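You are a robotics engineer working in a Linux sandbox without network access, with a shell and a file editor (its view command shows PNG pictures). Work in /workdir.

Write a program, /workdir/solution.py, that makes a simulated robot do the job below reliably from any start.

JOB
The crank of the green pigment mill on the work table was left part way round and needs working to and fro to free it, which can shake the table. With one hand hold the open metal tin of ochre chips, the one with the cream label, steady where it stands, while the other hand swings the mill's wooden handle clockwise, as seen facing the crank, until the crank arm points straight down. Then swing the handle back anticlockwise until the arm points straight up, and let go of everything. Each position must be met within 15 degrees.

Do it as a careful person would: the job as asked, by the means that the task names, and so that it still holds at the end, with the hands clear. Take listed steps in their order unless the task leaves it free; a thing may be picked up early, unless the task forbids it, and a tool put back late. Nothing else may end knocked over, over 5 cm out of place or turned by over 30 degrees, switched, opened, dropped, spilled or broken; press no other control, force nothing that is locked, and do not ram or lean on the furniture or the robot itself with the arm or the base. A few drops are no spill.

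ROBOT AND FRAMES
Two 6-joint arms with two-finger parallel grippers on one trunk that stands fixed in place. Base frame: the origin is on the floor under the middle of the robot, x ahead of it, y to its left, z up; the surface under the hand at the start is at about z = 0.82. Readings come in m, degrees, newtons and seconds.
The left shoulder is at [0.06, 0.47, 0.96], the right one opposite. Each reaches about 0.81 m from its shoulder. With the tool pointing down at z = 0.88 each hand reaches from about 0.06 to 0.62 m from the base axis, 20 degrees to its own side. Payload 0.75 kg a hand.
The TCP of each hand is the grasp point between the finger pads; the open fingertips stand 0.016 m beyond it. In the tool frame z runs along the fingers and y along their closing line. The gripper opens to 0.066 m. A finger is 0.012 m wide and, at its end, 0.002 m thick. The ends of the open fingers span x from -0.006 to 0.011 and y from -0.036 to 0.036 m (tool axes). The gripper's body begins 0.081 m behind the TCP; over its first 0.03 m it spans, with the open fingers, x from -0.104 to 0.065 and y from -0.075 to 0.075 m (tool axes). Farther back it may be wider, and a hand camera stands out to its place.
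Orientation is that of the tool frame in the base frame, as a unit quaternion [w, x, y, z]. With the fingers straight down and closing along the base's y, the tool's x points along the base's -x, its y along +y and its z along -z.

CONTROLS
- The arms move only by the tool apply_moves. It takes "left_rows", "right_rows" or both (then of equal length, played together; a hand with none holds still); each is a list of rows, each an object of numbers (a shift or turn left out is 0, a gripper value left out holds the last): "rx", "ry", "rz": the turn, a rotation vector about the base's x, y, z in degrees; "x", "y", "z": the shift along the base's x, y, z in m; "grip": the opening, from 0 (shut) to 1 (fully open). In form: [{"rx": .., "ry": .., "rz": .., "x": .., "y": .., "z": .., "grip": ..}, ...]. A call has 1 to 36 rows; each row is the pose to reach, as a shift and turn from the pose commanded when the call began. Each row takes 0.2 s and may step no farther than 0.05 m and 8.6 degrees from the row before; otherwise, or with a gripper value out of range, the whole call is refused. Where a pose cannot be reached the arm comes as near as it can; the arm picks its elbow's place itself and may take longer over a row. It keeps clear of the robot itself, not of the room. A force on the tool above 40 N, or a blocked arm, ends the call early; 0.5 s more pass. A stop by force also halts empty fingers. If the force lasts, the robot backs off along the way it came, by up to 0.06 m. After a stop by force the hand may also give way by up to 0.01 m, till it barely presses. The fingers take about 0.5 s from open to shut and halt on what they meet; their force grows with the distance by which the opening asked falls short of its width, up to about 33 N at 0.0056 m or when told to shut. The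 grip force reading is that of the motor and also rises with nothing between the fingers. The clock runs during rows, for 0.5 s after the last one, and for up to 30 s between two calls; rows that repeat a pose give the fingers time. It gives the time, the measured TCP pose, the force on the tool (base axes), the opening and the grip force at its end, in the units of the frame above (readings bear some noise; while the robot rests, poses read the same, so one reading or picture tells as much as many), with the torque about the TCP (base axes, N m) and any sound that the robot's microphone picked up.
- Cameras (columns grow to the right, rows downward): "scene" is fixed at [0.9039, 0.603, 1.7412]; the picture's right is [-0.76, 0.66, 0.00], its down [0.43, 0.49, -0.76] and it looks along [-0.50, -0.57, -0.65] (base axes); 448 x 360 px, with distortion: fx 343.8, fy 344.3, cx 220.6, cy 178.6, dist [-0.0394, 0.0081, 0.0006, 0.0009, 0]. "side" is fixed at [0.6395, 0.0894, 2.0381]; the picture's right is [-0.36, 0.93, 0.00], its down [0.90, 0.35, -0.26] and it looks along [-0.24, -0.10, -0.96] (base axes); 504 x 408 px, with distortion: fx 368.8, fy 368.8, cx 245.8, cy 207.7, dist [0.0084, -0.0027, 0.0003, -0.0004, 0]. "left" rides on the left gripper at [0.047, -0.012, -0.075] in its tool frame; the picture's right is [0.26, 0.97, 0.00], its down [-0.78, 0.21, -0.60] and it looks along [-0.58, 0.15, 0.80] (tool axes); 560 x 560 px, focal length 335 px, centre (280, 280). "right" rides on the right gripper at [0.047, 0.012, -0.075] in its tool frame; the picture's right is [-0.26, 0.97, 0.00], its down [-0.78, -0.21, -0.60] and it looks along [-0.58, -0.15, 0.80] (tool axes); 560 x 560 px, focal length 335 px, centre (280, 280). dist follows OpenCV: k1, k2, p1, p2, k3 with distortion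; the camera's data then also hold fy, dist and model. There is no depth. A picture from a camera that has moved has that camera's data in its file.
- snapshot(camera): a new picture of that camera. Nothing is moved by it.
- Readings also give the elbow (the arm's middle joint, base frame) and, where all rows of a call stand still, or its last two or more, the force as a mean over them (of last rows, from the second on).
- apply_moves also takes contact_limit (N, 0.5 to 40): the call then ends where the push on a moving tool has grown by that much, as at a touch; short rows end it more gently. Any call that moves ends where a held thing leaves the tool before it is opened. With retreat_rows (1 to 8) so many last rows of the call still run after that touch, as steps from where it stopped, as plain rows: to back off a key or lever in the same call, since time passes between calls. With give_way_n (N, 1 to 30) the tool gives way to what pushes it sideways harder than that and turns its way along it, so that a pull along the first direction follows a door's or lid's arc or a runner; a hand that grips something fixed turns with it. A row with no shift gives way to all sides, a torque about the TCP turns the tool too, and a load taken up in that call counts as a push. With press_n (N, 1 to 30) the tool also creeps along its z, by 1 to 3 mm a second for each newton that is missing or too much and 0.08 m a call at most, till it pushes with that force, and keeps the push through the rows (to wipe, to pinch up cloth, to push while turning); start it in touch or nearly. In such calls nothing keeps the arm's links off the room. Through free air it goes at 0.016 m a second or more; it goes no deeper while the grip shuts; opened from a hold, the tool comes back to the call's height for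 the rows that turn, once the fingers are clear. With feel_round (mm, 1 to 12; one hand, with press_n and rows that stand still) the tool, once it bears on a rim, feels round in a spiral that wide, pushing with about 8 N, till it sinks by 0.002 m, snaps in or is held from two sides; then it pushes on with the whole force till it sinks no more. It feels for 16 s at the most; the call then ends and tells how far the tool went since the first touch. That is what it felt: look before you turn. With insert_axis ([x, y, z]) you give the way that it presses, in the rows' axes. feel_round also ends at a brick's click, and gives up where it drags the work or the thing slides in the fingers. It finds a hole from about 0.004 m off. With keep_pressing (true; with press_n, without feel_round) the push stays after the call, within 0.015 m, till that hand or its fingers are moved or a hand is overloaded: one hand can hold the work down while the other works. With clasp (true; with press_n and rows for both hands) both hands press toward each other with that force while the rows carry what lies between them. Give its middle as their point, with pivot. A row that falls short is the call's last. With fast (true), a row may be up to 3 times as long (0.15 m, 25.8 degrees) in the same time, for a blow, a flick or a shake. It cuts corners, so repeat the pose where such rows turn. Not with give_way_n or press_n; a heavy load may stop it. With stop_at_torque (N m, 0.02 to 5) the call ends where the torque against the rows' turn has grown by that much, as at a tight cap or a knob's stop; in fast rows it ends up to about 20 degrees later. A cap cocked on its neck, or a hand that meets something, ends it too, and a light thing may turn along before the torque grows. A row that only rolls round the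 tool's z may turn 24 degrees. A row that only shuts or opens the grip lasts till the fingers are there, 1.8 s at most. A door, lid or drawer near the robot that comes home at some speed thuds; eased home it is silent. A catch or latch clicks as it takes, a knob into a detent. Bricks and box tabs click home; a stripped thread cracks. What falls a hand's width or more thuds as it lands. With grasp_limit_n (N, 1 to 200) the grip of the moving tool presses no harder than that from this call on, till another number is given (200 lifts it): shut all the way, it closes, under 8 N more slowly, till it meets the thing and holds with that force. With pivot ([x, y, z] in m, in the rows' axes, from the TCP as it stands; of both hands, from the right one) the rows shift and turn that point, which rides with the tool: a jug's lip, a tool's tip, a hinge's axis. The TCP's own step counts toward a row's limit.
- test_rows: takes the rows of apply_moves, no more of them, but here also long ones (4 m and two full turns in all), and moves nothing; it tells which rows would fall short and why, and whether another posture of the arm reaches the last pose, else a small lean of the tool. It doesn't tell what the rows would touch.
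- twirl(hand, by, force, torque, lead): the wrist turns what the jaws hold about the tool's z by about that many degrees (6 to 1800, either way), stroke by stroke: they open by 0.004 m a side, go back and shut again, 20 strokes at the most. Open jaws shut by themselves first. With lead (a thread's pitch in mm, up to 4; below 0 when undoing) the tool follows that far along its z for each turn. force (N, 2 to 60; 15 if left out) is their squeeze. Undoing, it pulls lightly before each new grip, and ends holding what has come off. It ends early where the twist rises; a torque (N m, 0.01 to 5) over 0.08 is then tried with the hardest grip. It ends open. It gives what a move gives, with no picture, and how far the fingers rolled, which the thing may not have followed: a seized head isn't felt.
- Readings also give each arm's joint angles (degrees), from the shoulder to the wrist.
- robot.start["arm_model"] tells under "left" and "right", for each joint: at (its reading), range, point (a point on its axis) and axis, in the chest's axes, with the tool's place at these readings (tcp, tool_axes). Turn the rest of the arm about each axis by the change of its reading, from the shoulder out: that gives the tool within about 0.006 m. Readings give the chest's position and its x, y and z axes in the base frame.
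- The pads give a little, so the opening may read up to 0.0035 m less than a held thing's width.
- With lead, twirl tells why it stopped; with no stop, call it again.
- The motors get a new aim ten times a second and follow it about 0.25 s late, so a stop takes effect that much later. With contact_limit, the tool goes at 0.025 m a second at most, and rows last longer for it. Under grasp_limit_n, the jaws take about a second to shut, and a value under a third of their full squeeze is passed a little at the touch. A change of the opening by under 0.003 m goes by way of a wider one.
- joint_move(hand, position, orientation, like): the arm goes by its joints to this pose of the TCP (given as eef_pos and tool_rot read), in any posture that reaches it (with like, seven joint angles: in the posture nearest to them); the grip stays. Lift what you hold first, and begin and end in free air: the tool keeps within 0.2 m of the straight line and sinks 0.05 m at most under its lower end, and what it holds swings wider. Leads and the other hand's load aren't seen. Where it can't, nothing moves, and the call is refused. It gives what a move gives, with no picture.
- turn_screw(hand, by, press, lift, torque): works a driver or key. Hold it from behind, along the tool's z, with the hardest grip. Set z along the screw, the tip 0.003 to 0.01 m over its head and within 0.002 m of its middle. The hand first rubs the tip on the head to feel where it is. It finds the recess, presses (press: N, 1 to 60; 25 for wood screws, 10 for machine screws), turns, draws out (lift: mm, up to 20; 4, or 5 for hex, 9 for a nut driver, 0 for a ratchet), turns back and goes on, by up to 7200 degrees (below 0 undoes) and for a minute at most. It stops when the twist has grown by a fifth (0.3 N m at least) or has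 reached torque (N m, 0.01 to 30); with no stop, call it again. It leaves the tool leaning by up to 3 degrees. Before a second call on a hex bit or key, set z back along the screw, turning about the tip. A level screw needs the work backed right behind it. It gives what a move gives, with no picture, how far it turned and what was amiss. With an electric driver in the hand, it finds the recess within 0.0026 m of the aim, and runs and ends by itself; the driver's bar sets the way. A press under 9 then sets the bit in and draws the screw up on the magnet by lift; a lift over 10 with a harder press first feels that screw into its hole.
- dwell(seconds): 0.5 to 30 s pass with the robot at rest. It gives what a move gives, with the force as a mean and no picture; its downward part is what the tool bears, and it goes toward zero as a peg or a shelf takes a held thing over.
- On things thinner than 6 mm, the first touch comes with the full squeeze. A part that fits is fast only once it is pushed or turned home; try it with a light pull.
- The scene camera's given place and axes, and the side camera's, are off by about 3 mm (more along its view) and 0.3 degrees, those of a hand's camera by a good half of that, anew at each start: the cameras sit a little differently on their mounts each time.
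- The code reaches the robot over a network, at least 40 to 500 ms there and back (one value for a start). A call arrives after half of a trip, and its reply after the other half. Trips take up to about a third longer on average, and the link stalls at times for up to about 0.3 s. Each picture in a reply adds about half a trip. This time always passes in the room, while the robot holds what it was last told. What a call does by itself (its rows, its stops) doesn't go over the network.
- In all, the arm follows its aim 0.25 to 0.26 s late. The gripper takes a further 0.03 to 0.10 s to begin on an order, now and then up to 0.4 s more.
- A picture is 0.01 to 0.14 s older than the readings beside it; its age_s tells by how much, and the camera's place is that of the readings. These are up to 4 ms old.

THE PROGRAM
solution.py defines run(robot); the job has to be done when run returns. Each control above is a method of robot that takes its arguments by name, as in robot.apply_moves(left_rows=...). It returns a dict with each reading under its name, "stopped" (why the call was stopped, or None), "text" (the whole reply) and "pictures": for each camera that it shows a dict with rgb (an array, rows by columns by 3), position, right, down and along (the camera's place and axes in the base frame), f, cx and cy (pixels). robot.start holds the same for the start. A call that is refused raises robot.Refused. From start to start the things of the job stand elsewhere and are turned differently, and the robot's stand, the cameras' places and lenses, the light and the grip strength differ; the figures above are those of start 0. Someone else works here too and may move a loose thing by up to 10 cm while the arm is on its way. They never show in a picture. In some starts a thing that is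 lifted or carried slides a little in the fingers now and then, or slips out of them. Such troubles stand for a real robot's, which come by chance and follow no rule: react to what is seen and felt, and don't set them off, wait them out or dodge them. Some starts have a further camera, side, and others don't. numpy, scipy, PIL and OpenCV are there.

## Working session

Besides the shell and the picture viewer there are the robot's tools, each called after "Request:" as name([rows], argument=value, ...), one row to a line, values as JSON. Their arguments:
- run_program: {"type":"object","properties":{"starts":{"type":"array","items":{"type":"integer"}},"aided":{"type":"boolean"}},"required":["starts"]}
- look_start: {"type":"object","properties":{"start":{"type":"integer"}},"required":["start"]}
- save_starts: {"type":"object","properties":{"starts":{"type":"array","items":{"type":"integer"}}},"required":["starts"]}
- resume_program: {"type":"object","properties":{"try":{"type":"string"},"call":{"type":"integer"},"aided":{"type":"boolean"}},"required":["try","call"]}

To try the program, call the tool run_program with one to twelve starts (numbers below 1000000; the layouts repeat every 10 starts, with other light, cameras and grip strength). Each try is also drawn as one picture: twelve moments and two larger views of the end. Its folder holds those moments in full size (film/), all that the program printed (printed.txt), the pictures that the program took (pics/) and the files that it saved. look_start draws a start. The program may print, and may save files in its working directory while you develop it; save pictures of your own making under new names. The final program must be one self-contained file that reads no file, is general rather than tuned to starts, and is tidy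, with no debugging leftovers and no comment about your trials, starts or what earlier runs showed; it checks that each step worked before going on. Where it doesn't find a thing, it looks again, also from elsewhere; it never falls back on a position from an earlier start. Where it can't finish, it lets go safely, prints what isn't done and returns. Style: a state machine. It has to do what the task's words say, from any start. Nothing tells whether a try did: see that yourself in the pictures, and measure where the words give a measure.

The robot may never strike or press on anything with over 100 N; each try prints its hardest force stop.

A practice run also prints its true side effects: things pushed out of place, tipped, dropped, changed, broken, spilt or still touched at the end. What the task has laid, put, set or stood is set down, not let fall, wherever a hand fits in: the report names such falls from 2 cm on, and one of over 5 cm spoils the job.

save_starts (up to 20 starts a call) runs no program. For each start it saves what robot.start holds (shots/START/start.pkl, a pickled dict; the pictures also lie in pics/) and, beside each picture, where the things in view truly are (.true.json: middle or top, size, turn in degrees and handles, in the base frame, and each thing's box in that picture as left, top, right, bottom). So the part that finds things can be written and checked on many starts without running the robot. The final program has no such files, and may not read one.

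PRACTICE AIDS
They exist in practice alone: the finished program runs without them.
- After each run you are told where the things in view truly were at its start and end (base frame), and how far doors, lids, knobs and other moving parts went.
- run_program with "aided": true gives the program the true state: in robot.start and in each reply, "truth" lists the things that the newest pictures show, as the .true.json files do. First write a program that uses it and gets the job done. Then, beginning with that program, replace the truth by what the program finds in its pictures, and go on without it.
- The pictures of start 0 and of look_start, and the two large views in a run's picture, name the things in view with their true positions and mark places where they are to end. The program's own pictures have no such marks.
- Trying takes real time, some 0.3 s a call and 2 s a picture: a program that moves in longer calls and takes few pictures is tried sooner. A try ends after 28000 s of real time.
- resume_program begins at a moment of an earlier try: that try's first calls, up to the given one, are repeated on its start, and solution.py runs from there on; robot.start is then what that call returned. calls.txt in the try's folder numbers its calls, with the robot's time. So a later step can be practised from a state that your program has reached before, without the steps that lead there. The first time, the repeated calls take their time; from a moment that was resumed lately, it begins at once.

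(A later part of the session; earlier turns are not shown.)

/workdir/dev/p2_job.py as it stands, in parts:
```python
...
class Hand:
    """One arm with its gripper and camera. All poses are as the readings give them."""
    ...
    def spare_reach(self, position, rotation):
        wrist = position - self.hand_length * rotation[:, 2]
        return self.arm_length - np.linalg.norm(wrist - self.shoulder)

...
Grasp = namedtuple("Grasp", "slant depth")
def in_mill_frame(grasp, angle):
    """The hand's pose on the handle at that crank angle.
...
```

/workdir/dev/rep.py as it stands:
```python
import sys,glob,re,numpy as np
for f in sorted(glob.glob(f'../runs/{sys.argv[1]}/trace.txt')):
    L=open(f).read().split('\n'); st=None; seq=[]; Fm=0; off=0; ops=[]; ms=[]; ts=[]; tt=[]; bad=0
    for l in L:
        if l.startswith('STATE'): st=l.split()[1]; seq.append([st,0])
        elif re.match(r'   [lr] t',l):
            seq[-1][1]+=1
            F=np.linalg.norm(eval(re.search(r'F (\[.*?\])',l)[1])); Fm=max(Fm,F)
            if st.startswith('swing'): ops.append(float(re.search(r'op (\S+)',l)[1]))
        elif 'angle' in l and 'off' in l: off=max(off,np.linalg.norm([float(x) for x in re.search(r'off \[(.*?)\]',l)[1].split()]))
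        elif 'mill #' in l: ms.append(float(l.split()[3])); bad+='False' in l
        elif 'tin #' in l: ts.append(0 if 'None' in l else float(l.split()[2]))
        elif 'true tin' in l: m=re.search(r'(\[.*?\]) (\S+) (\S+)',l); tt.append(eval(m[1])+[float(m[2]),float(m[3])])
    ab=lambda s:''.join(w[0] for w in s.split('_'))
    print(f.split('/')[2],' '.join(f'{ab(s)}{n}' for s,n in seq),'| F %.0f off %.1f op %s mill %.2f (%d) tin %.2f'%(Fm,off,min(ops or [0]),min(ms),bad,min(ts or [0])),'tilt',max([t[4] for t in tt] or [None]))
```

Request:
run_program(starts=[0,1,2,3,4,5,6,7,8,9], aided=true)

```text
start 0: the program ran to its end; ended at 77 s after 59 calls; force stops 0; side effects: none; picture: runs/010_start0/film.png
truly, at the start (base frame, m): ochre tin middle [0.343, 0.271, 0.862], turned 39.0 degrees; mill crank middle [0.726, -0.3, 1.032], turned to 45.0 degrees (shut 0.0, open 360.0); pigment jar middle [0.56, 0.563, 0.843], turned 85.0 degrees; pestle middle [0.56, -0.154, 0.839], turned -78.0 degrees
truly, at the end (base frame, m): ochre tin middle [0.342, 0.273, 0.862], turned 41.0 degrees; mill crank middle [0.726, -0.258, 1.049], turned to -2.5 degrees (shut 0.0, open 360.0); kitchen scale tare button middle [0.526, 0.256, 0.839], slid to -0.0 (shut 0.0, open 0.002); pestle middle [0.56, -0.154, 0.839], turned -78.0 degrees; kitchen scale middle [0.615, 0.306, 0.829], turned -93.0 degrees; teaspoon middle [0.61, 0.161, 0.827], turned 2.0 degrees; mortar middle [0.6, 0.026, 0.865], turned -90.0 degrees
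truly, parts that move: mill crank turns from 0 (shut) to 360 (open) degrees: 45 at the start, -2.5 to 181.5 on the way, -2.5 at the end; kitchen scale tare button slides from 0 (shut) to 2 (open) mm: -0 at the start, -0 to -0 on the way, -0 at the end
Done.

start 1: the program ran to its end; ended at 94 s after 61 calls; force stops 0; side effects: none; picture: runs/010_start1/film.png
truly, at the start (base frame, m): ochre tin middle [0.442, 0.419, 0.862], turned -6.0 degrees; mill crank middle [0.726, -0.3, 1.032], turned to 45.0 degrees (shut 0.0, open 360.0); pigment jar middle [0.56, 0.563, 0.843], turned 85.0 degrees; pestle middle [0.56, -0.138, 0.839], turned -78.0 degrees
truly, at the end (base frame, m): ochre tin middle [0.442, 0.419, 0.862], turned -9.0 degrees; mill crank middle [0.726, -0.259, 1.049], turned to -1.2 degrees (shut 0.0, open 360.0); kitchen scale tare button middle [0.526, 0.271, 0.839], slid to -0.0 (shut 0.0, open 0.002); kitchen scale middle [0.615, 0.322, 0.829], turned -93.0 degrees; pigment jar middle [0.598, 0.521, 0.843], turned 170.0 degrees; pestle middle [0.56, -0.138, 0.839], turned -78.0 degrees; pigment jar middle [0.56, 0.563, 0.843], turned 85.0 degrees; pigment jar middle [0.638, 0.482, 0.843], turned -50.0 degrees; pigment jar middle [0.63, 0.567, 0.843], turned -110.0 degrees; pigment jar middle [0.671, 0.528, 0.843], turned -70.0 degrees; pigment jar middle [0.594, 0.61, 0.843], turned -70.0 degrees; pigment jar middle [0.702, 0.481, 0.843], turned 10.0 degrees; pigment jar middle [0.551, 0.648, 0.843], turned -35.0 degrees; teaspoon middle [0.61, 0.177, 0.827], turned 2.0 degrees; pigment jar middle [0.685, 0.583, 0.843], turned -150.0 degrees; pigment jar middle [0.647, 0.628, 0.843], turned -80.0 degrees
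truly, parts that move: mill crank turns from 0 (shut) to 360 (open) degrees: 45 at the start, -1.2 to 181 on the way, -1.2 at the end; kitchen scale tare button slides from 0 (shut) to 2 (open) mm: -0 at the start, -0 to -0 on the way, -0 at the end
Done.

start 2: the program ran to its end; ended at 86 s after 58 calls; force stops 0; side effects: none; picture: runs/010_start2/film.png
truly, at the start (base frame, m): ochre tin middle [0.347, 0.208, 0.862], turned -97.0 degrees; mill crank middle [0.726, -0.25, 1.032], turned to 45.0 degrees (shut 0.0, open 360.0); pestle middle [0.47, -0.23, 0.839], turned -78.0 degrees; mortar middle [0.51, -0.05, 0.865], turned -90.0 degrees; pigment jar middle [0.56, 0.613, 0.843], turned 85.0 degrees
truly, at the end (base frame, m): ochre tin middle [0.345, 0.208, 0.862], turned -95.0 degrees; mill crank middle [0.726, -0.211, 1.049], turned to 0.6 degrees (shut 0.0, open 360.0); kitchen scale tare button middle [0.436, 0.179, 0.839], slid to -0.0 (shut 0.0, open 0.002); pestle middle [0.47, -0.23, 0.839], turned -78.0 degrees; kitchen scale middle [0.525, 0.23, 0.829], turned -93.0 degrees; mortar middle [0.51, -0.05, 0.865], turned -90.0 degrees; teaspoon middle [0.52, 0.085, 0.827], turned 2.0 degrees
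truly, parts that move: mill crank turns from 0 (shut) to 360 (open) degrees: 45 at the start, 0.6 to 178.5 on the way, 0.6 at the end; kitchen scale tare button slides from 0 (shut) to 2 (open) mm: -0 at the start, -0 to -0 on the way, -0 at the end
Done.

start 3: the program ran to its end; ended at 82 s after 58 calls; force stops 0; side effects: none; picture: runs/010_start3/film.png
truly, at the start (base frame, m): ochre tin middle [0.342, 0.292, 0.862], turned 70.0 degrees; mill crank middle [0.726, -0.2, 1.032], turned to 45.0 degrees (shut 0.0, open 360.0); kitchen scale tare button middle [0.526, 0.324, 0.839], slid to -0.0 (shut 0.0, open 0.002)
truly, at the end (base frame, m): ochre tin middle [0.34, 0.29, 0.862], turned 69.0 degrees; mill crank middle [0.726, -0.161, 1.049], turned to 0.5 degrees (shut 0.0, open 360.0); pestle middle [0.56, -0.086, 0.839], turned -78.0 degrees; kitchen scale tare button middle [0.526, 0.324, 0.839], slid to -0.0 (shut 0.0, open 0.002); mortar middle [0.6, 0.094, 0.865], turned -90.0 degrees; kitchen scale middle [0.615, 0.374, 0.829], turned -93.0 degrees; teaspoon middle [0.61, 0.229, 0.827], turned 2.0 degrees
truly, parts that move: mill crank turns from 0 (shut) to 360 (open) degrees: 45 at the start, 0.5 to 177.8 on the way, 0.5 at the end; kitchen scale tare button slides from 0 (shut) to 2 (open) mm: -0 at the start, -0 to -0 on the way, -0 at the end
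Done.

start 4: the program ran to its end; ended at 83 s after 57 calls; force stops 0; side effects: none; picture: runs/010_start4/film.png
truly, at the start (base frame, m): ochre tin middle [0.285, 0.183, 0.862], turned 98.0 degrees; mill crank middle [0.726, -0.4, 1.032], turned to 45.0 degrees (shut 0.0, open 360.0); pestle middle [0.507, -0.38, 0.839], turned -78.0 degrees; mortar middle [0.547, -0.2, 0.865], turned -90.0 degrees; pigment jar middle [0.56, 0.463, 0.843], turned 85.0 degrees; pigment jar middle [0.551, 0.548, 0.843], turned -35.0 degrees; pigment jar middle [0.594, 0.51, 0.843], turned -70.0 degrees
truly, at the end (base frame, m): ochre tin middle [0.285, 0.185, 0.862], turned 101.0 degrees; mill crank middle [0.726, -0.358, 1.049], turned to -1.8 degrees (shut 0.0, open 360.0); pestle middle [0.507, -0.38, 0.839], turned -78.0 degrees; mortar middle [0.547, -0.2, 0.865], turned -90.0 degrees; kitchen scale tare button middle [0.473, 0.03, 0.839], slid to -0.0 (shut 0.0, open 0.002); kitchen scale middle [0.562, 0.08, 0.829], turned -93.0 degrees; teaspoon middle [0.557, -0.065, 0.827], turned 2.0 degrees
truly, parts that move: mill crank turns from 0 (shut) to 360 (open) degrees: 45 at the start, -1.8 to 176.4 on the way, -1.8 at the end; kitchen scale tare button slides from 0 (shut) to 2 (open) mm: -0 at the start, -0 to -0 on the way, -0 at the end; paper drawer slides from 0 (shut) to 360 (open) mm: 0 at the start, 0 to 0 on the way, 0 at the end
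Done.

start 5: the program ran to its end; ended at 97 s after 54 calls; force stops 0; side effects: none; picture: runs/010_start5/film.png
truly, at the start (base frame, m): ochre tin middle [0.305, 0.294, 0.862], turned 62.0 degrees; mill crank middle [0.726, -0.3, 1.032], turned to 45.0 degrees (shut 0.0, open 360.0); pestle middle [0.501, -0.28, 0.839], turned -78.0 degrees; pigment jar middle [0.56, 0.563, 0.843], turned 85.0 degrees; mortar middle [0.541, -0.1, 0.865], turned -90.0 degrees
truly, at the end (base frame, m): ochre tin middle [0.305, 0.293, 0.862], turned 60.0 degrees; mill crank middle [0.726, -0.258, 1.049], turned to -1.7 degrees (shut 0.0, open 360.0); pestle middle [0.501, -0.28, 0.839], turned -78.0 degrees; mortar middle [0.541, -0.1, 0.865], turned -90.0 degrees; kitchen scale middle [0.556, 0.18, 0.829], turned -93.0 degrees; teaspoon middle [0.551, 0.035, 0.827], turned 2.0 degrees; paper drawer middle [0.46, 0.1, 0.703], slid to 0.0 (shut 0.0, open 0.36)
truly, parts that move: mill crank turns from 0 (shut) to 360 (open) degrees: 45 at the start, -1.7 to 176.6 on the way, -1.7 at the end; paper drawer slides from 0 (shut) to 360 (open) mm: 0 at the start, 0 to 0 on the way, 0 at the end; kitchen scale tare button slides from 0 (shut) to 2 (open) mm: -0 at the start, -0 to -0 on the way, -0 at the end
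Done.

start 6: the program ran to its end; ended at 117 s after 84 calls; force stops 1, the hardest at 40 N; side effects: none; picture: runs/010_start6/film.png
truly, at the start (base frame, m): ochre tin middle [0.397, 0.154, 0.862], turned 173.0 degrees; mill crank middle [0.776, -0.25, 1.032], turned to 45.0 degrees (shut 0.0, open 360.0); pestle middle [0.516, -0.23, 0.839], turned -78.0 degrees; mortar middle [0.556, -0.05, 0.865], turned -90.0 degrees
truly, at the end (base frame, m): ochre tin middle [0.395, 0.154, 0.862], turned 175.0 degrees; mill crank middle [0.776, -0.206, 1.049], turned to -3.8 degrees (shut 0.0, open 360.0); kitchen scale tare button middle [0.482, 0.18, 0.839], slid to -0.0 (shut 0.0, open 0.002); pestle middle [0.516, -0.23, 0.839], turned -78.0 degrees; mortar middle [0.556, -0.05, 0.865], turned -90.0 degrees; kitchen scale middle [0.571, 0.23, 0.829], turned -93.0 degrees; teaspoon middle [0.566, 0.085, 0.827], turned 2.0 degrees
truly, parts that move: mill crank turns from 0 (shut) to 360 (open) degrees: 45 at the start, -3.8 to 176.5 on the way, -3.8 at the end; kitchen scale tare button slides from 0 (shut) to 2 (open) mm: -0 at the start, -0 to -0 on the way, -0 at the end; paper drawer slides from 0 (shut) to 360 (open) mm: 0 at the start, 0 to 0 on the way, 0 at the end
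swing_down: the right hand was stopped: stopped in row 7 (right hand): the force on the tool passed its limit at 40 N (the readings are from after the stop); the commanded pose is now the measured one
Done.

start 7: the program ran to its end; ended at 84 s after 54 calls; force stops 0; side effects: none; picture: runs/010_start7/film.png
truly, at the start (base frame, m): ochre tin middle [0.328, 0.161, 0.862], turned -152.0 degrees; mill crank middle [0.726, -0.3, 1.032], turned to 45.0 degrees (shut 0.0, open 360.0); pestle middle [0.523, -0.28, 0.839], turned -78.0 degrees; pigment jar middle [0.56, 0.563, 0.843], turned 85.0 degrees; mortar middle [0.563, -0.1, 0.865], turned -90.0 degrees
truly, at the end (base frame, m): ochre tin middle [0.327, 0.161, 0.862], turned -151.0 degrees; mill crank middle [0.726, -0.259, 1.049], turned to -1.6 degrees (shut 0.0, open 360.0); kitchen scale tare button middle [0.489, 0.129, 0.839], slid to -0.0 (shut 0.0, open 0.002); pestle middle [0.523, -0.28, 0.839], turned -78.0 degrees; mortar middle [0.563, -0.1, 0.865], turned -90.0 degrees; kitchen scale middle [0.578, 0.18, 0.829], turned -93.0 degrees; teaspoon middle [0.573, 0.035, 0.827], turned 2.0 degrees
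truly, parts that move: mill crank turns from 0 (shut) to 360 (open) degrees: 45 at the start, -1.6 to 177.8 on the way, -1.6 at the end; kitchen scale tare button slides from 0 (shut) to 2 (open) mm: -0 at the start, -0 to -0 on the way, -0 at the end
Done.

start 8: the program ran to its end; ended at 93 s after 60 calls; force stops 0; side effects: none; picture: runs/010_start8/film.png
truly, at the start (base frame, m): ochre tin middle [0.384, 0.25, 0.862], turned 94.0 degrees; mill crank middle [0.726, -0.2, 1.032], turned to 45.0 degrees (shut 0.0, open 360.0); kitchen scale tare button middle [0.526, 0.277, 0.839], slid to -0.0 (shut 0.0, open 0.002)
truly, at the end (base frame, m): ochre tin middle [0.384, 0.249, 0.862], turned 93.0 degrees; mill crank middle [0.726, -0.16, 1.049], turned to 0.1 degrees (shut 0.0, open 360.0); kitchen scale tare button middle [0.526, 0.277, 0.839], slid to -0.0 (shut 0.0, open 0.002); pestle middle [0.56, -0.133, 0.839], turned -78.0 degrees; mortar middle [0.6, 0.047, 0.865], turned -90.0 degrees; kitchen scale middle [0.615, 0.327, 0.829], turned -93.0 degrees; teaspoon middle [0.61, 0.182, 0.827], turned 2.0 degrees; paper drawer middle [0.46, 0.2, 0.703], slid to 0.0 (shut 0.0, open 0.36)
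truly, parts that move: mill crank turns from 0 (shut) to 360 (open) degrees: 45 at the start, 0.1 to 179.5 on the way, 0.1 at the end; kitchen scale tare button slides from 0 (shut) to 2 (open) mm: -0 at the start, -0 to -0 on the way, -0 at the end; paper drawer slides from 0 (shut) to 360 (open) mm: 0 at the start, 0 to 0 on the way, 0 at the end
Done.

start 9: the program ran to its end; ended at 101 s after 62 calls; force stops 0; side effects: none; picture: runs/010_start9/film.png
truly, at the start (base frame, m): ochre tin middle [0.368, 0.271, 0.862], turned -91.0 degrees; mill crank middle [0.776, -0.25, 1.032], turned to 45.0 degrees (shut 0.0, open 360.0)
truly, at the end (base frame, m): ochre tin middle [0.365, 0.274, 0.862], turned -87.0 degrees; mill crank middle [0.776, -0.208, 1.049], turned to -2.1 degrees (shut 0.0, open 360.0); mortar middle [0.65, -0.096, 0.865], turned -90.0 degrees; pestle middle [0.61, -0.276, 0.839], turned -78.0 degrees; kitchen scale tare button middle [0.576, 0.134, 0.839], slid to -0.0 (shut 0.0, open 0.002); kitchen scale middle [0.665, 0.184, 0.829], turned -93.0 degrees; teaspoon middle [0.66, 0.039, 0.827], turned 2.0 degrees
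truly, parts that move: mill crank turns from 0 (shut) to 360 (open) degrees: 45 at the start, -2.1 to 179 on the way, -2.1 at the end; kitchen scale tare button slides from 0 (shut) to 2 (open) mm: -0 at the start, -0 to -0 on the way, -0 at the end; paper drawer slides from 0 (shut) to 360 (open) mm: 0 at the start, 0 to 0 on the way, 0 at the end
Done.
```

```bash
cd /workdir/dev; python rep.py '010*'; grep -vE "true" ../runs/010_start6/trace.txt | sed -n '/STATE line_up/,$p' | cut -c1-175 | head -90
```

```text
010_start0 fm1 ss5 ft1 hot3 pt2 luwh3 gh5 sd5 su6 ic3 f4 | F 28 off 5.7 op 0.0227 mill 0.74 (0) tin 0.74 tilt 2.0
010_start1 fm1 ss5 ft1 hot3 pt3 luwh3 gh5 sd5 su6 ic3 f4 | F 33 off 4.4 op 0.0227 mill 0.74 (0) tin 0.75 tilt 2.0
010_start2 fm1 ss5 ft1 hot3 pt3 luwh3 gh3 sd5 su7 ic3 f4 | F 23 off 5.5 op 0.0197 mill 0.68 (0) tin 0.79 tilt 2.0
010_start3 fm1 ss5 ft1 hot3 pt3 luwh3 gh3 sd5 su7 ic3 f4 | F 33 off 6.8 op 0.0194 mill 0.69 (0) tin 0.81 tilt 1.0
010_start4 fm1 ss5 ft1 hot3 pt2 luwh3 gh2 sd8 su7 ic3 f4 | F 21 off 10.2 op 0.019 mill 0.71 (0) tin 0.76 tilt 3.0
010_start5 fm1 ss5 ft1 hot3 pt2 luwh3 gh2 sd5 su7 ic3 f4 | F 23 off 3.9 op 0.0204 mill 0.74 (0) tin 0.82 tilt 1.0
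010_start6 fm1 ss5 ft1 hot3 pt3 luwh3 gh5 sd3 ic4 luwh2 gh5 sd4 su7 ic3 f4 | F 36 off 6.9 op 0.0191 mill 0.46 (2) tin 0.75 tilt 1.0
010_start7 fm1 ss5 ft1 hot3 pt2 luwh3 gh2 sd5 su7 ic3 f4 | F 23 off 6.8 op 0.0196 mill 0.69 (0) tin 0.79 tilt 1.0
010_start8 fm1 ss5 ft1 hot3 pt2 luwh3 gh5 sd5 su7 ic3 f4 | F 32 off 6.7 op 0.0228 mill 0.70 (0) tin 0.80 tilt 2.0
010_start9 fm1 ss5 ft1 hot3 pt3 luwh3 gh5 sd5 su7 ic3 f4 | F 29 off 5.7 op 0.0224 mill 0.75 (0) tin 0.73 tilt 2.0
STATE line_up_with_handle
   r t 37.3 p [0.6438, -0.2696, 1.086] F [-5.2, -3.4, -2.4] M [-0.1, -0.22, -0.07] op 0.0661 0.0 q [  33   36    0   83 -125   70   -1] 
     mill #12 True 0.72 [0.8 0.7 0.6 0.8 0.7 0.7 0.7] [ 832. -208.  991.] [ 0.5  0.3  0.3 45.7]
   r t 39.5 p [0.6718, -0.2666, 1.0537] F [-18.8, -9.4, 3.1] M [0.07, -0.17, -0.34] op 0.0661 0.1 q [  32   43    0   76 -127   69    3] 
     mill #13 True 0.72 [0.7 0.6 0.5 0.9 0.8 0.7 0.6] [ 833. -210.  990.] [ 0.5  0.3  0.4 45.4]
   r t 41.2 p [0.6774, -0.2675, 1.0465] F [-18.7, -10.4, 3.4] M [0.11, -0.15, -0.3] op 0.0661 0.1 q [  31   44    0   75 -127   68    3] 
     mill #14 True 0.75 [0.8 0.7 0.6 0.9 0.7 0.8 0.6] [ 833. -210.  990.] [ 0.6  0.3  0.5 45.1]
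     tin #15 0.79 [393.  151.7 906.9] [-2.2  0.7]
     miss [-0.  -2.7 -8.4] (0.014, 0.009, 0.015) True
STATE grip_handle Grasp(slant=27, depth=-0.088)
   r t 44.7 p [0.7461, -0.2674, 1.0435] F [-27.2, -13.3, 3.3] M [-0.06, -0.24, -0.14] op 0.0661 0.3 q [  28   58    0   49 -125   58   -6] 
     mill #16 True 0.69 [0.6 0.6 0.6 0.9 0.5 0.8 0.5] [ 832. -210.  991.] [ 0.7  0.2  0.6 45. ]
   r t 46.6 p [0.7469, -0.2674, 1.0434] F [-0.1, 0.4, 0.8] M [-0.04, -0.23, -0.14] op 0.0661 0.0 q [  28   58    0   49 -125   58   -6] 
     mill #17 True 0.70 [0.6 0.6 0.7 0.9 0.5 0.8 0.5] [ 832. -210.  991.] [ 0.7  0.2  0.6 44.9]
   r t 48.4 p [0.7464, -0.2677, 1.038] F [21.0, 10.8, -3.0] M [-0.09, -0.03, 0.05] op 0.0661 0.1 q [  28   58    0   50 -125   58   -6] 
     mill #18 True 0.71 [0.6 0.6 0.7 0.9 0.5 0.8 0.5] [ 832. -210.  991.] [ 0.7  0.2  0.6 45. ]
   r t 50.1 p [0.7468, -0.2678, 1.0375] F [19.8, 11.3, -6.5] M [-0.06, -0.26, -0.19] op 0.0661 0.2 q [  28   58    0   50 -125   58   -7] 
     mill #19 True 0.69 [0.5 0.6 0.7 0.9 0.5 0.7 0.5] [ 832. -210.  991.] [ 0.7  0.2  0.6 45. ]
   r t 53.4 p [0.7464, -0.2691, 1.0384] F [4.2, 3.4, -1.3] M [-0.1, -0.51, -0.05] op 0.0226 33.1 q [  28   58    0   50 -125   58   -7] 
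STATE swing_down
     angle 50.0 off [ 1.3  3.8 -3.4] [50.9]
   r t 55.7 p [0.7454, -0.2853, 1.0092] F [-10.8, -9.9, -0.2] M [-0.23, -0.2, -0.19] op 0.0226 32.4 q [  28   58    0   46 -104   57    9] 
     angle 75.5 off [-0.2  4.4 -1. ] [76.5]
   r t 58.0 p [0.7448, -0.2855, 0.9714] F [0.5, -2.6, 0.0] M [-0.27, -0.23, -0.3] op 0.0223 32.8 q [ 28  58   0  46 -90  54  25] 
     angle 104.5 off [-1.2  4.6  1.4] [104.6]
   r t 60.2 p [0.7444, -0.2681, 0.9395] F [-2.1, -1.9, 0.1] M [0.18, 0.02, 0.14] op 0.0223 33.1 q [ 28  57   0  46 -76  48  39] 
STATE inspect_crank
   r t 61.5 p [0.7446, -0.2685, 0.9398] F [-2.3, -0.4, -0.2] M [0.18, -0.01, 0.12] op 0.0661 0.0 q [ 28  57   0  46 -76  48  39] 
   r t 63.2 p [0.6782, -0.2613, 0.9451] F [21.2, 12.7, -4.8] M [0.2, 0.1, 0.22] op 0.0661 0.0 q [ 32  44   0  70 -84  50  53] 
   r t 64.7 p [0.6472, -0.2872, 1.0112] F [17.5, 11.1, -4.0] M [0.23, 0.16, 0.19] op 0.0661 0.1 q [ 33  34   0  83 -99  58  42] 
     mill #20 False 0.61 [0.4 0.  0.4 0.8 0.7 0.8 0. ] [ 835. -209.  990.] [  0.7  -0.8  -0.6 123.6]
     mill #20 True 0.67 [0.  0.  0.7 0.6 0.7 0.8 0. ] [ 834. -210.  991.] [  0.2   1.    0.2 132.7]
   r t 67.3 p [0.6404, -0.2677, 1.0272] F [-15.5, -11.9, 1.1] M [0.03, -0.01, 0.28] op 0.0661 0.0 q [ 36  35   0  80 -97  61  39] 
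     mill #21 False 0.46 [0.2 0.  0.2 0.  0.7 0.8 0.5] [ 834. -210.  990.] [ 9.000e-01  1.000e-01 -1.000e-01  1.085e+02]
     mill #21 True 0.69 [0.8 0.6 0.5 0.  0.7 0.8 0.5] [ 833. -211.  990.] [ 7.000e-01 -1.000e-01  5.000e-01  1.322e+02]
STATE line_up_with_handle
   r t 70.2 p [0.6479, -0.268, 0.9786] F [6.5, 6.3, 2.3] M [-0.2, -0.11, -0.16] op 0.0661 0.1 q [ 33  35   0  81 -88  50  59] 
     mill #22 True 0.71 [0.9 0.8 0.6 0.8 0.6 0.7 0.7] [ 834. -211.  990.] [ 8.000e-01 -1.000e-01  4.000e-01  1.319e+02]
   r t 72.5 p [0.6742, -0.2567, 0.9482] F [-18.6, -10.8, 2.8] M [-0.18, -0.11, -0.23] op 0.0661 0.1 q [ 32  43   0  73 -87  49  58] 
     mill #23 True 0.72 [0.9 0.7 0.6 0.8 0.6 0.8 0.7] [ 834. -212.  990.] [  0.8  -0.    0.4 131.8]
     tin #24 0.80 [392.9 151.3 906.7] [-2.3  0.9]
     miss [-0.4 -2.6 -8.3] (0.014, 0.009, 0.015) True
STATE grip_handle Grasp(slant=27, depth=-0.088)
   r t 76.0 p [0.7482, -0.2711, 0.9356] F [-24.9, -12.0, 3.5] M [-0.19, -0.01, -0.28] op 0.0661 0.1 q [ 27  57   0  47 -78  46  42] 
     mill #25 True 0.63 [0.8 0.6 0.5 0.7 0.5 0.7 0.5] [ 833. -212.  991.] [9.000e-01 1.000e-01 3.000e-01 1.319e+02]
   r t 77.9 p [0.7474, -0.2723, 0.9302] F [16.5, 8.2, -0.5] M [0.0, 0.09, -0.26] op 0.0661 0.0 q [ 27  57   0  48 -80  46  44] 
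     mill #26 True 0.62 [0.7 0.7 0.5 0.7 0.5 0.7 0.5] [ 833. -212.  991.] [9.000e-01 1.000e-01 3.000e-01 1.319e+02]
   r t 79.8 p [0.7454, -0.2723, 0.924] F [24.7, 13.6, -5.3] M [-0.19, -0.05, -0.23] op 0.0661 0.1 q [ 27  57   0  49 -79  46  43] 
     mill #27 True 0.62 [0.7 0.7 0.4 0.7 0.5 0.7 0.6] [ 833. -212.  991.] [9.00e-01 1.00e-01 3.00e-01 1.32e+02]
   r t 82.0 p [0.7449, -0.2717, 0.9337] F [17.9, 9.1, -6.1] M [-0.08, -0.07, 0.0] op 0.0661 0.0 q [ 28  56   0  50 -80  45  43] 
     mill #28 True 0.64 [0.8 0.6 0.5 0.7 0.5 0.7 0.6] [ 833. -212.  991.] [1.000e+00 1.000e-01 4.000e-01 1.318e+02]
   r t 85.1 p [0.7442, -0.271, 0.934] F [3.8, 0.1, 0.5] M [-0.24, -0.2, -0.12] op 0.0197 33.1 q [ 28  56   0  50 -80  46  43] 
STATE swing_down
     angle 133.5 off [-0.7 -1.4 -1.3] [133.1]
   r t 87.2 p [0.7438, -0.2368, 0.9113] F [30.0, 14.5, -0.6] M [-0.28, 0.17, -0.08] op 0.0194 33.2 q [ 27  56   0  50 -66  35  61] 
     angle 162.0 off [-0.9 -0.8 -3. ] [161.0]
   r t 88.7 p [0.7436, -0.2238, 0.9081] F [-31.2, -18.4, -0.4] M [-0.24, 0.05, 0.43] op 0.0194 33.0 q [ 27  56   0  49 -60  32  65] 
     angle 171.0 off [-1.  -0.2 -3.3] [169.9]
   r t 89.8 p [0.7436, -0.2159, 0.9071] F [-18.0, -14.8, 0.7] M [-0.3, 0.13, 0.14] op 0.0194 33.1 q [ 27  56   0  49 -58  31  69] 
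     angle 176.5 off [-0.9 -0.  -3.4] [175.3]
   r t 90.8 p [0.7438, -0.2144, 0.9072] F [-8.9, -10.1, 0.9] M [0.05, 0.27, 0.21] op 0.0194 33.3 q [ 27  56   0  48 -57  31  69] 
     angle 177.5 off [-0.7  0.1 -3.3] [176.3]
     tin #29 0.80 [392.6 151.1 907.1] [-2.5  0.9]
     miss [-0.5 -2.9 -8.6] (0.014, 0.009, 0.015) True
STATE swing_up
     angle 177.5 off [-0.7  0.1 -3.3] [176.3]
   r t 93.4 p [0.7433, -0.2557, 0.9201] F [-17.8, -16.2, 0.5] M [0.19, 0.05, 0.01] op 0.0194 32.9 q [ 28  56   0  48 -70  42  52] 
     angle 148.0 off [-1.6 -1.9 -2.4] [146.9]
   r t 95.6 p [0.7439, -0.2844, 0.95] F [2.9, -1.8, -4.3] M [0.41, -0.12, 0.11] op 0.0194 33.5 q [ 28  57   0  48 -84  50  36] 
     angle 119.0 off [-1.  -2.9 -1.6] [118.7]
   r t 97.7 p [0.7452, -0.2946, 0.9897] F [-9.2, -3.0, -3.9] M [0.29, 0.1, 0.4] op 0.0194 33.5 q [ 28  57   0  49 -98  56  18] 
     angle 90.5 off [ 0.5 -3.3 -0.1] [90.5]
   r t 99.9 p [0.7465, -0.283, 1.0334] F [2.4, 3.0, -5.8] M [-0.03, -0.22, -0.34] op 0.0194 33.5 q [  28   56    0   49 -114   57    0] 
     angle 59.5 off [ 2.4 -3.4  2.2] [59.6]
   r t 102.0 p [0.7471, -0.2452, 1.0681] F [20.4, 9.1, -3.9] M [0.07, -0.05, -0.5] op 0.0194 33.3 q [  28   56    0   50 -130   53  -18] 
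     angle 24.5 off [ 3.8 -2.3  4.5] [24.1]
   r t 103.7 p [0.7475, -0.2141, 1.0756] F [23.4, 12.0, -2.5] M [0.21, -0.13, -0.48] op 0.0191 33.0 q [  28   55    0   51 -142   49  -30] 
     angle 3.5 off [ 4.6 -0.   4.9] [2.5]
   r t 104.9 p [0.7475, -0.2053, 1.0758] F [26.5, 15.1, -2.5] M [0.38, -0.24, -0.42] op 0.0194 33.5 q [  27   55    0   52 -147   47  -33] 
     angle -2.5 off [4.7 0.3 5. ] [-3.8]
STATE inspect_crank
   r t 107.2 p [0.7474, -0.2051, 1.0761] F [-11.3, -4.8, -0.1] M [-0.1, -0.1, 0.01] op 0.0661 0.1 q [  27   54    0   52 -147   47  -33] 
   r t 108.9 p [0.682, -0.2051, 1.0819] F [20.7, 11.2, -4.8] M [-0.07, 0.3, 0.14] op 0.0661 0.0 q [  31   41    0   77 -148   57  -31] 
   r t 110.0 p [0.6453, -0.2117, 1.1169] F [17.7, 11.2, -3.4] M [0.05, 0.3, 0.12] op 0.0661 0.1 q [  32   34    0   85 -150   63  -31] 
     mill #30 True 0.69 [0.7 0.5 0.5 0.9 0.7 0.7 0.8] [ 831. -208.  988.] [ 0.4  0.5  0.3 -3.5]
STATE finish
   l t 112.2 p [0.3715, 0.1256, 0.888] F [-9.7, 10.5, -3.4] M [-0.35, -0.26, 0.0] op 0.0409 0.0 q [47 26  0 87  2 67  3] 
   l t 114.0 p [0.3715, 0.1252, 0.9623] F [-1.3, 1.2, -9.3] M [-0.42, -0.2, -0.01] op 0.0409 0.0 q [47 23  0 76  2 82  3] 
   r t 115.3 p [0.5865, -0.2116, 1.1496] F [15.3, 10.5, -2.6] M [-0.11, 0.23, 0.24] op 0.0661 0.2 q [  36   23    0   98 -147   67  -33] 
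   l t 116.8 p [0.3735, 0.1222, 1.0967] F [-16.7, 19.0, -14.3] M [-0.2, -0.19, -0.09] op 0.0409 0.2 q [ 47  24   0  49   2 106   4] 
```

```bash
cd /workdir/dev; for s in 0 1 8 9; do echo == $s; grep -vE "true" ../runs/010_start$s/trace.txt | sed -n '/STATE grip_handle/,/STATE swing_up/p' | cut -c1-150 | head -24; done; cat p1_vision.py p2_job.py > full.py; cat > t11.py <<'E'
import pickle,re,glob,numpy as np,full as S,types,sys
for f in sorted(glob.glob(f'../runs/{sys.argv[1]}/trace.txt')):
    l=[x for x in open(f) if 'mill #0' in x][0]; m=np.array([float(x) for x in re.findall(r'\[(.*?)\]',l)[1].split()])/1000
    d=pickle.load(open('../shots/0/start.pkl','rb')); h=S.Hand(types.SimpleNamespace(start=d),'right',d,None)
    print(f.split('/')[2],m,[round(min(h.spare_reach(m+p,r) for p,r in (S.in_mill_frame(S.Grasp(*g),a) for a in np.linspace(0,180,7))),3) for g in [(27,-.088),(27,-.095),(23,-.095),(23,-.1),(17,-.1)]])
E
python t11.py '010*' | sed 's/np.float64//g'
```

```text
== 0
STATE grip_handle Grasp(slant=27, depth=-0.088)
   r t 38.7 p [0.6995, -0.297, 1.0592] F [-16.6, -7.3, 3.0] M [-0.05, -0.35, -0.2] op 0.066 0.1 q [  26   45    0   74 -135   66    9] 
     mill #15 True 0.78 [0.8 0.  0.8 0.9 0.6 0.8 0.6] [ 788. -239. 1006.] [ 1.5 -3.5  2.5 44.7]
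   r t 40.1 p [0.7015, -0.2996, 1.057] F [-8.0, -3.4, 3.2] M [-0.05, -0.1, 0.01] op 0.066 0.0 q [  26   46    0   73 -135   66    9] 
     mill #16 True 0.77 [0.7 0.7 0.8 0.9 0.6 0.8 0.6] [ 787. -240. 1005.] [ 1.3 -3.5  2.4 44.8]
   r t 41.7 p [0.7003, -0.3011, 1.0486] F [8.7, 4.5, 1.3] M [0.09, 0.44, 0.2] op 0.066 0.0 q [  26   46    0   75 -135   66    9] 
     mill #17 True 0.74 [0.6 0.7 0.7 0.9 0.6 0.8 0.6] [ 786. -240. 1004.] [ 1.3 -3.4  2.4 44.8]
   r t 43.1 p [0.6987, -0.303, 1.0484] F [9.6, 4.0, 0.1] M [0.04, 0.4, 0.25] op 0.066 0.0 q [  26   46    0   75 -135   67    9] 
     mill #18 True 0.75 [0.6 0.7 0.8 0.9 0.6 0.8 0.6] [ 787. -239. 1006.] [ 1.3 -3.5  2.4 45. ]
   r t 45.8 p [0.6986, -0.3033, 1.0476] F [9.0, 3.4, -0.1] M [0.06, 0.2, -0.02] op 0.0227 33.4 q [  26   46    0   75 -135   67    9] 
STATE swing_down
     angle 51.0 off [-0.2  3.1 -2.4] [50.4]
   r t 48.0 p [0.6999, -0.3225, 1.0074] F [0.2, -2.3, -0.2] M [-0.2, -0.21, -0.19] op 0.0227 33.0 q [  27   46    0   73 -116   62   30] 
     angle 84.5 off [-1.6  3.7 -0.9] [84.9]
   r t 50.2 p [0.7013, -0.3159, 0.9638] F [8.4, 1.9, -0.2] M [-0.36, -0.49, -0.23] op 0.0227 32.8 q [ 27  45   0  72 -99  53  49] 
     angle 118.5 off [-2.7  3.7  1.6] [119.0]
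   r t 52.1 p [0.7015, -0.2883, 0.9321] F [25.5, 12.6, -0.4] M [-0.58, -0.11, -0.31] op 0.0227 33.4 q [ 27  44   0  72 -85  40  67] 
     angle 151.0 off [-4.   2.1  3.3] [151.4]
   r t 53.7 p [0.7014, -0.2622, 0.9214] F [16.7, 9.3, 0.4] M [-0.64, -0.11, -0.35] op 0.0227 33.0 q [ 26  42   0  72 -77  29  80] 
     angle 172.5 off [-4.2  0.8  3.3] [173.3]
   r t 54.7 p [0.7012, -0.2515, 0.9201] F [15.6, 9.4, -0.1] M [-0.58, -0.08, -0.09] op 0.0227 33.4 q [ 26  42   0  73 -76  25  87] 
     angle 181.0 off [-4.3 -0.1  3.3] [181.5]
     tin #19 0.76 [341.3 273.2 906.8] [-0.5  0.8]
     miss [ 0.5 -1.3 -5.7] (0.014, 0.009, 0.015) True
== 1
STATE grip_handle Grasp(slant=27, depth=-0.088)
   r t 49.2 p [0.6988, -0.2894, 1.051] F [-19.7, -9.2, 2.7] M [-0.07, -0.32, -0.11] op 0.0659 0.1 q [  27   45    0   75 -136   65    3] 
     mill #16 True 0.77 [0.7 0.7 0.8 0.9 0.6 0.9 0.6] [ 784. -239.  993.] [-5.5 -0.6  1.7 44.8]
   r t 51.2 p [0.6994, -0.2911, 1.0491] F [9.5, 5.6, 0.0] M [0.08, -0.2, -0.21] op 0.0659 0.0 q [  27   45    0   75 -136   65    3] 
     mill #17 True 0.75 [0.7 0.7 0.8 0.9 0.6 0.8 0.6] [ 784. -238.  992.] [-5.5 -0.5  1.7 44.9]
   r t 53.4 p [0.6988, -0.2917, 1.0479] F [14.0, 7.3, -0.6] M [0.11, 0.33, 0.2] op 0.0659 0.1 q [  27   45    0   75 -136   65    2] 
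     mill #18 True 0.74 [0.7 0.6 0.8 0.9 0.6 0.8 0.6] [ 783. -238.  992.] [-5.5 -0.5  1.7 45. ]
   r t 55.5 p [0.6978, -0.2933, 1.0472] F [17.5, 7.7, -4.0] M [-0.07, 0.21, 0.27] op 0.0659 0.1 q [  27   45    0   76 -136   66    2] 
     mill #19 True 0.76 [0.7 0.7 0.8 0.9 0.6 0.8 0.6] [ 784. -238.  992.] [-5.4 -0.5  1.7 44.9]
   r t 58.5 p [0.6975, -0.2937, 1.0471] F [11.0, 4.4, 0.0] M [0.11, 0.02, -0.03] op 0.0227 29.8 q [  27   45    0   76 -136   66    2] 
STATE swing_down
     angle 49.0 off [ 0.3  2.6 -2.3] [49.8]
   r t 60.8 p [0.6994, -0.3138, 1.0085] F [12.2, 0.9, -0.2] M [-0.17, -0.49, -0.05] op 0.0227 30.1 q [  27   45    0   74 -117   61   22] 
     angle 82.5 off [-0.9  2.9 -0.7] [83.7]
   r t 63.0 p [0.6999, -0.3096, 0.9678] F [20.2, 4.2, -2.3] M [-0.42, -0.33, -0.12] op 0.0227 30.0 q [  28   44    0   72 -100   52   39] 
     angle 114.0 off [-2.1  3.   0.9] [115.6]
   r t 65.2 p [0.6994, -0.2872, 0.937] F [31.0, 12.0, -1.1] M [-0.52, -0.19, -0.19] op 0.0227 29.9 q [ 27  43   0  72 -85  41  56] 
     angle 143.5 off [-2.5  2.   2.3] [145.1]
   r t 67.3 p [0.6983, -0.2581, 0.9223] F [17.4, 7.6, -0.1] M [-0.31, -0.11, -0.2] op 0.0227 30.1 q [ 27  42   0  72 -75  30  70] 
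     angle 168.5 off [-2.4  0.8  2.9] [170.0]
   r t 68.7 p [0.6977, -0.2438, 0.9201] F [21.2, 9.9, 0.1] M [-0.34, 0.07, -0.24] op 0.0227 30.4 q [ 26  42   0  73 -72  25  77] 
     angle 179.5 off [-2.1  0.3  2.9] [180.9]
     tin #20 0.79 [442.3 415.3 904.9] [-1.  -2.8]
     miss [-2.1 -2.9 -8. ] (0.014, 0.009, 0.015) True
== 8
STATE grip_handle Grasp(slant=27, depth=-0.088)
   r t 45.7 p [0.6967, -0.2166, 1.0419] F [-20.2, -12.5, 3.3] M [0.02, -0.21, -0.26] op 0.0661 0.0 q [  35   54    0   58 -122   66   -7] 
     mill #15 True 0.72 [0.6 0.6 0.7 0.9 0.6 0.8 0.6] [ 783. -160.  989.] [ 0.6  0.5  0.5 44.9]
   r t 47.6 p [0.6972, -0.2161, 1.0423] F [-8.2, -5.3, 1.1] M [-0.01, -0.28, -0.21] op 0.0661 0.0 q [  35   54    0   57 -122   66   -7] 
     mill #16 True 0.70 [0.6 0.6 0.7 0.9 0.6 0.8 0.6] [ 783. -159.  989.] [ 0.6  0.5  0.5 44.9]
   r t 49.7 p [0.6973, -0.2162, 1.0401] F [11.1, 8.3, -2.3] M [-0.02, -0.25, -0.19] op 0.0661 0.1 q [  35   54    0   58 -122   66   -7] 
     mill #17 True 0.71 [0.6 0.6 0.7 0.9 0.6 0.8 0.6] [ 783. -160.  989.] [ 0.6  0.5  0.5 44.9]
   r t 51.7 p [0.6968, -0.2169, 1.0353] F [17.1, 11.8, -4.7] M [-0.12, -0.21, -0.13] op 0.0661 0.0 q [  35   54    0   58 -122   66   -8] 
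     mill #18 True 0.71 [0.5 0.7 0.7 0.9 0.6 0.8 0.6] [ 783. -159.  989.] [ 0.6  0.5  0.5 45. ]
   r t 54.8 p [0.6968, -0.2174, 1.0354] F [5.9, 5.6, -0.2] M [0.12, 0.2, -0.1] op 0.0228 21.3 q [  35   54    0   58 -122   66   -7] 
STATE swing_down
     angle 51.0 off [ 0.8  5.3 -4. ] [51.1]
   r t 57.2 p [0.6959, -0.2329, 1.0037] F [0.9, 0.2, -0.1] M [0.03, -0.13, -0.25] op 0.0228 20.7 q [  35   54    0   55 -103   64   14] 
     angle 79.0 off [-0.1  5.7 -1.2] [79.7]
   r t 59.4 p [0.6954, -0.2295, 0.9638] F [11.8, 6.9, 0.8] M [-0.21, -0.11, -0.21] op 0.0228 21.1 q [ 36  54   0  54 -90  60  32] 
     angle 111.0 off [-0.6  5.   1.9] [110.8]
   r t 61.6 p [0.6947, -0.2075, 0.9338] F [26.8, 17.1, 0.6] M [-0.38, -0.19, -0.24] op 0.0228 20.9 q [ 35  52   0  55 -75  50  51] 
     angle 140.5 off [-1.   3.2  4. ] [139.7]
   r t 63.6 p [0.6947, -0.1752, 0.918] F [13.0, 10.9, -0.1] M [-0.29, -0.05, -0.4] op 0.0228 21.4 q [ 34  51   0  55 -64  40  67] 
     angle 168.5 off [-0.7  0.9  4.2] [167.2]
   r t 65.0 p [0.6947, -0.1591, 0.9165] F [15.3, 12.5, -0.2] M [-0.31, 0.07, -0.39] op 0.0228 21.0 q [ 34  51   0  56 -61  34  76] 
     angle 181.0 off [-0.6 -0.2  4.1] [179.5]
     tin #19 0.81 [383.  245.9 907.6] [ 0.5 -0.4]
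     miss [-0.8 -3.2 -4.7] (0.014, 0.009, 0.015) True
== 9
STATE grip_handle Grasp(slant=23, depth=-0.095)
   r t 51.6 p [0.7335, -0.2301, 1.0623] F [-25.7, -13.2, 2.8] M [-0.05, -0.32, -0.19] op 0.066 0.1 q [  30   54    0   54 -131   56   -5] 
     mill #16 True 0.79 [0.8 0.7 0.7 0.9 0.8 0.8 0.3] [ 827. -179. 1004.] [-3.6 -3.1  2.8 44.8]
   r t 54.0 p [0.7331, -0.2353, 1.0637] F [3.6, 2.0, 4.2] M [0.08, 0.33, 0.28] op 0.066 0.1 q [  30   54    0   54 -131   57   -5] 
     mill #17 True 0.78 [0.8 0.6 0.7 0.9 0.7 0.8 0.5] [ 827. -179. 1004.] [-3.6 -3.1  2.8 44.9]
   r t 56.3 p [0.7322, -0.2361, 1.0508] F [12.6, 7.5, 0.5] M [-0.08, 0.0, 0.0] op 0.066 0.1 q [  29   54    0   55 -131   57   -5] 
     mill #18 True 0.75 [0.7 0.7 0.7 0.9 0.7 0.8 0.6] [ 826. -177. 1004.] [-3.7 -3.   2.9 45.1]
   r t 58.5 p [0.7322, -0.2364, 1.0497] F [4.8, 3.4, -2.2] M [-0.1, -0.24, -0.11] op 0.066 0.2 q [  29   54    0   56 -131   57   -5] 
     mill #19 True 0.76 [0.7 0.7 0.7 0.9 0.7 0.8 0.6] [ 826. -177. 1004.] [-3.6 -3.   2.9 44.9]
   r t 61.8 p [0.7325, -0.2373, 1.0499] F [-1.8, -2.1, 0.4] M [-0.22, -0.61, 0.11] op 0.0224 33.0 q [  29   54    0   55 -131   57   -5] 
STATE swing_down
     angle 50.5 off [-0.2  4.  -4.1] [50.9]
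   r t 64.3 p [0.7352, -0.2574, 1.0175] F [-19.5, -12.2, 0.5] M [-0.45, -0.51, -0.08] op 0.0224 33.3 q [  30   55    0   53 -112   56   14] 
     angle 80.0 off [-1.   3.7 -1.1] [80.4]
   r t 66.8 p [0.7366, -0.2583, 0.9804] F [-5.1, -3.4, 0.3] M [-0.52, -0.28, -0.31] op 0.0224 33.2 q [ 30  55   0  52 -98  51  32] 
     angle 108.5 off [-2.1  3.2  1. ] [108.6]
   r t 69.1 p [0.737, -0.2413, 0.9473] F [-20.2, -12.1, 1.5] M [-0.44, -0.24, -0.32] op 0.0224 33.0 q [ 30  55   0  52 -85  44  49] 
     angle 136.5 off [-2.9  2.4  1.8] [136.9]
   r t 71.4 p [0.7366, -0.2103, 0.926] F [12.0, 5.3, 1.2] M [-0.08, -0.09, 0.05] op 0.0224 33.1 q [ 30  55   0  52 -77  35  69] 
     angle 165.5 off [-2.7  0.5  2.4] [165.2]
   r t 72.9 p [0.736, -0.1931, 0.9214] F [-3.6, -3.3, 3.1] M [-0.09, -0.16, -0.2] op 0.0224 33.1 q [ 30  54   0  52 -73  29  78] 
     angle 178.5 off [-2.5  0.3  1.6] [178.9]
     tin #20 0.73 [364.7 269.9 904.5] [ 0.5 -1.8]
     miss [ 1.8 -2.1 -7.1] (0.014, 0.009, 0.015) True
010_start0 [ 0.794 -0.275  1.004] [(0.093), (0.099), (0.109), (0.113), (0.118)]
010_start1 [ 0.797 -0.242  1.018] [(0.075), (0.081), (0.091), (0.095), (0.099)]
010_start2 [ 0.777 -0.2    0.983] [(0.074), (0.08), (0.091), (0.095), (0.1)]
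010_start3 [ 0.795 -0.161  1.003] [(0.037), (0.042), (0.053), (0.057), (0.061)]
010_start4 [ 0.784 -0.367  0.981] [(0.134), (0.14), (0.149), (0.153), (0.159)]
010_start5 [ 0.786 -0.248  0.996] [(0.089), (0.095), (0.105), (0.11), (0.114)]
010_start6 [ 0.834 -0.209  0.992] [(0.029), (0.035), (0.045), (0.05), (0.054)]
010_start7 [ 0.791 -0.264  0.991] [(0.092), (0.098), (0.108), (0.113), (0.117)]
010_start8 [ 0.785 -0.155  0.993] [(0.042), (0.048), (0.059), (0.063), (0.067)]
010_start9 [ 0.841 -0.21   1.019] [(0.021), (0.027), (0.037), (0.042), (0.045)]
```

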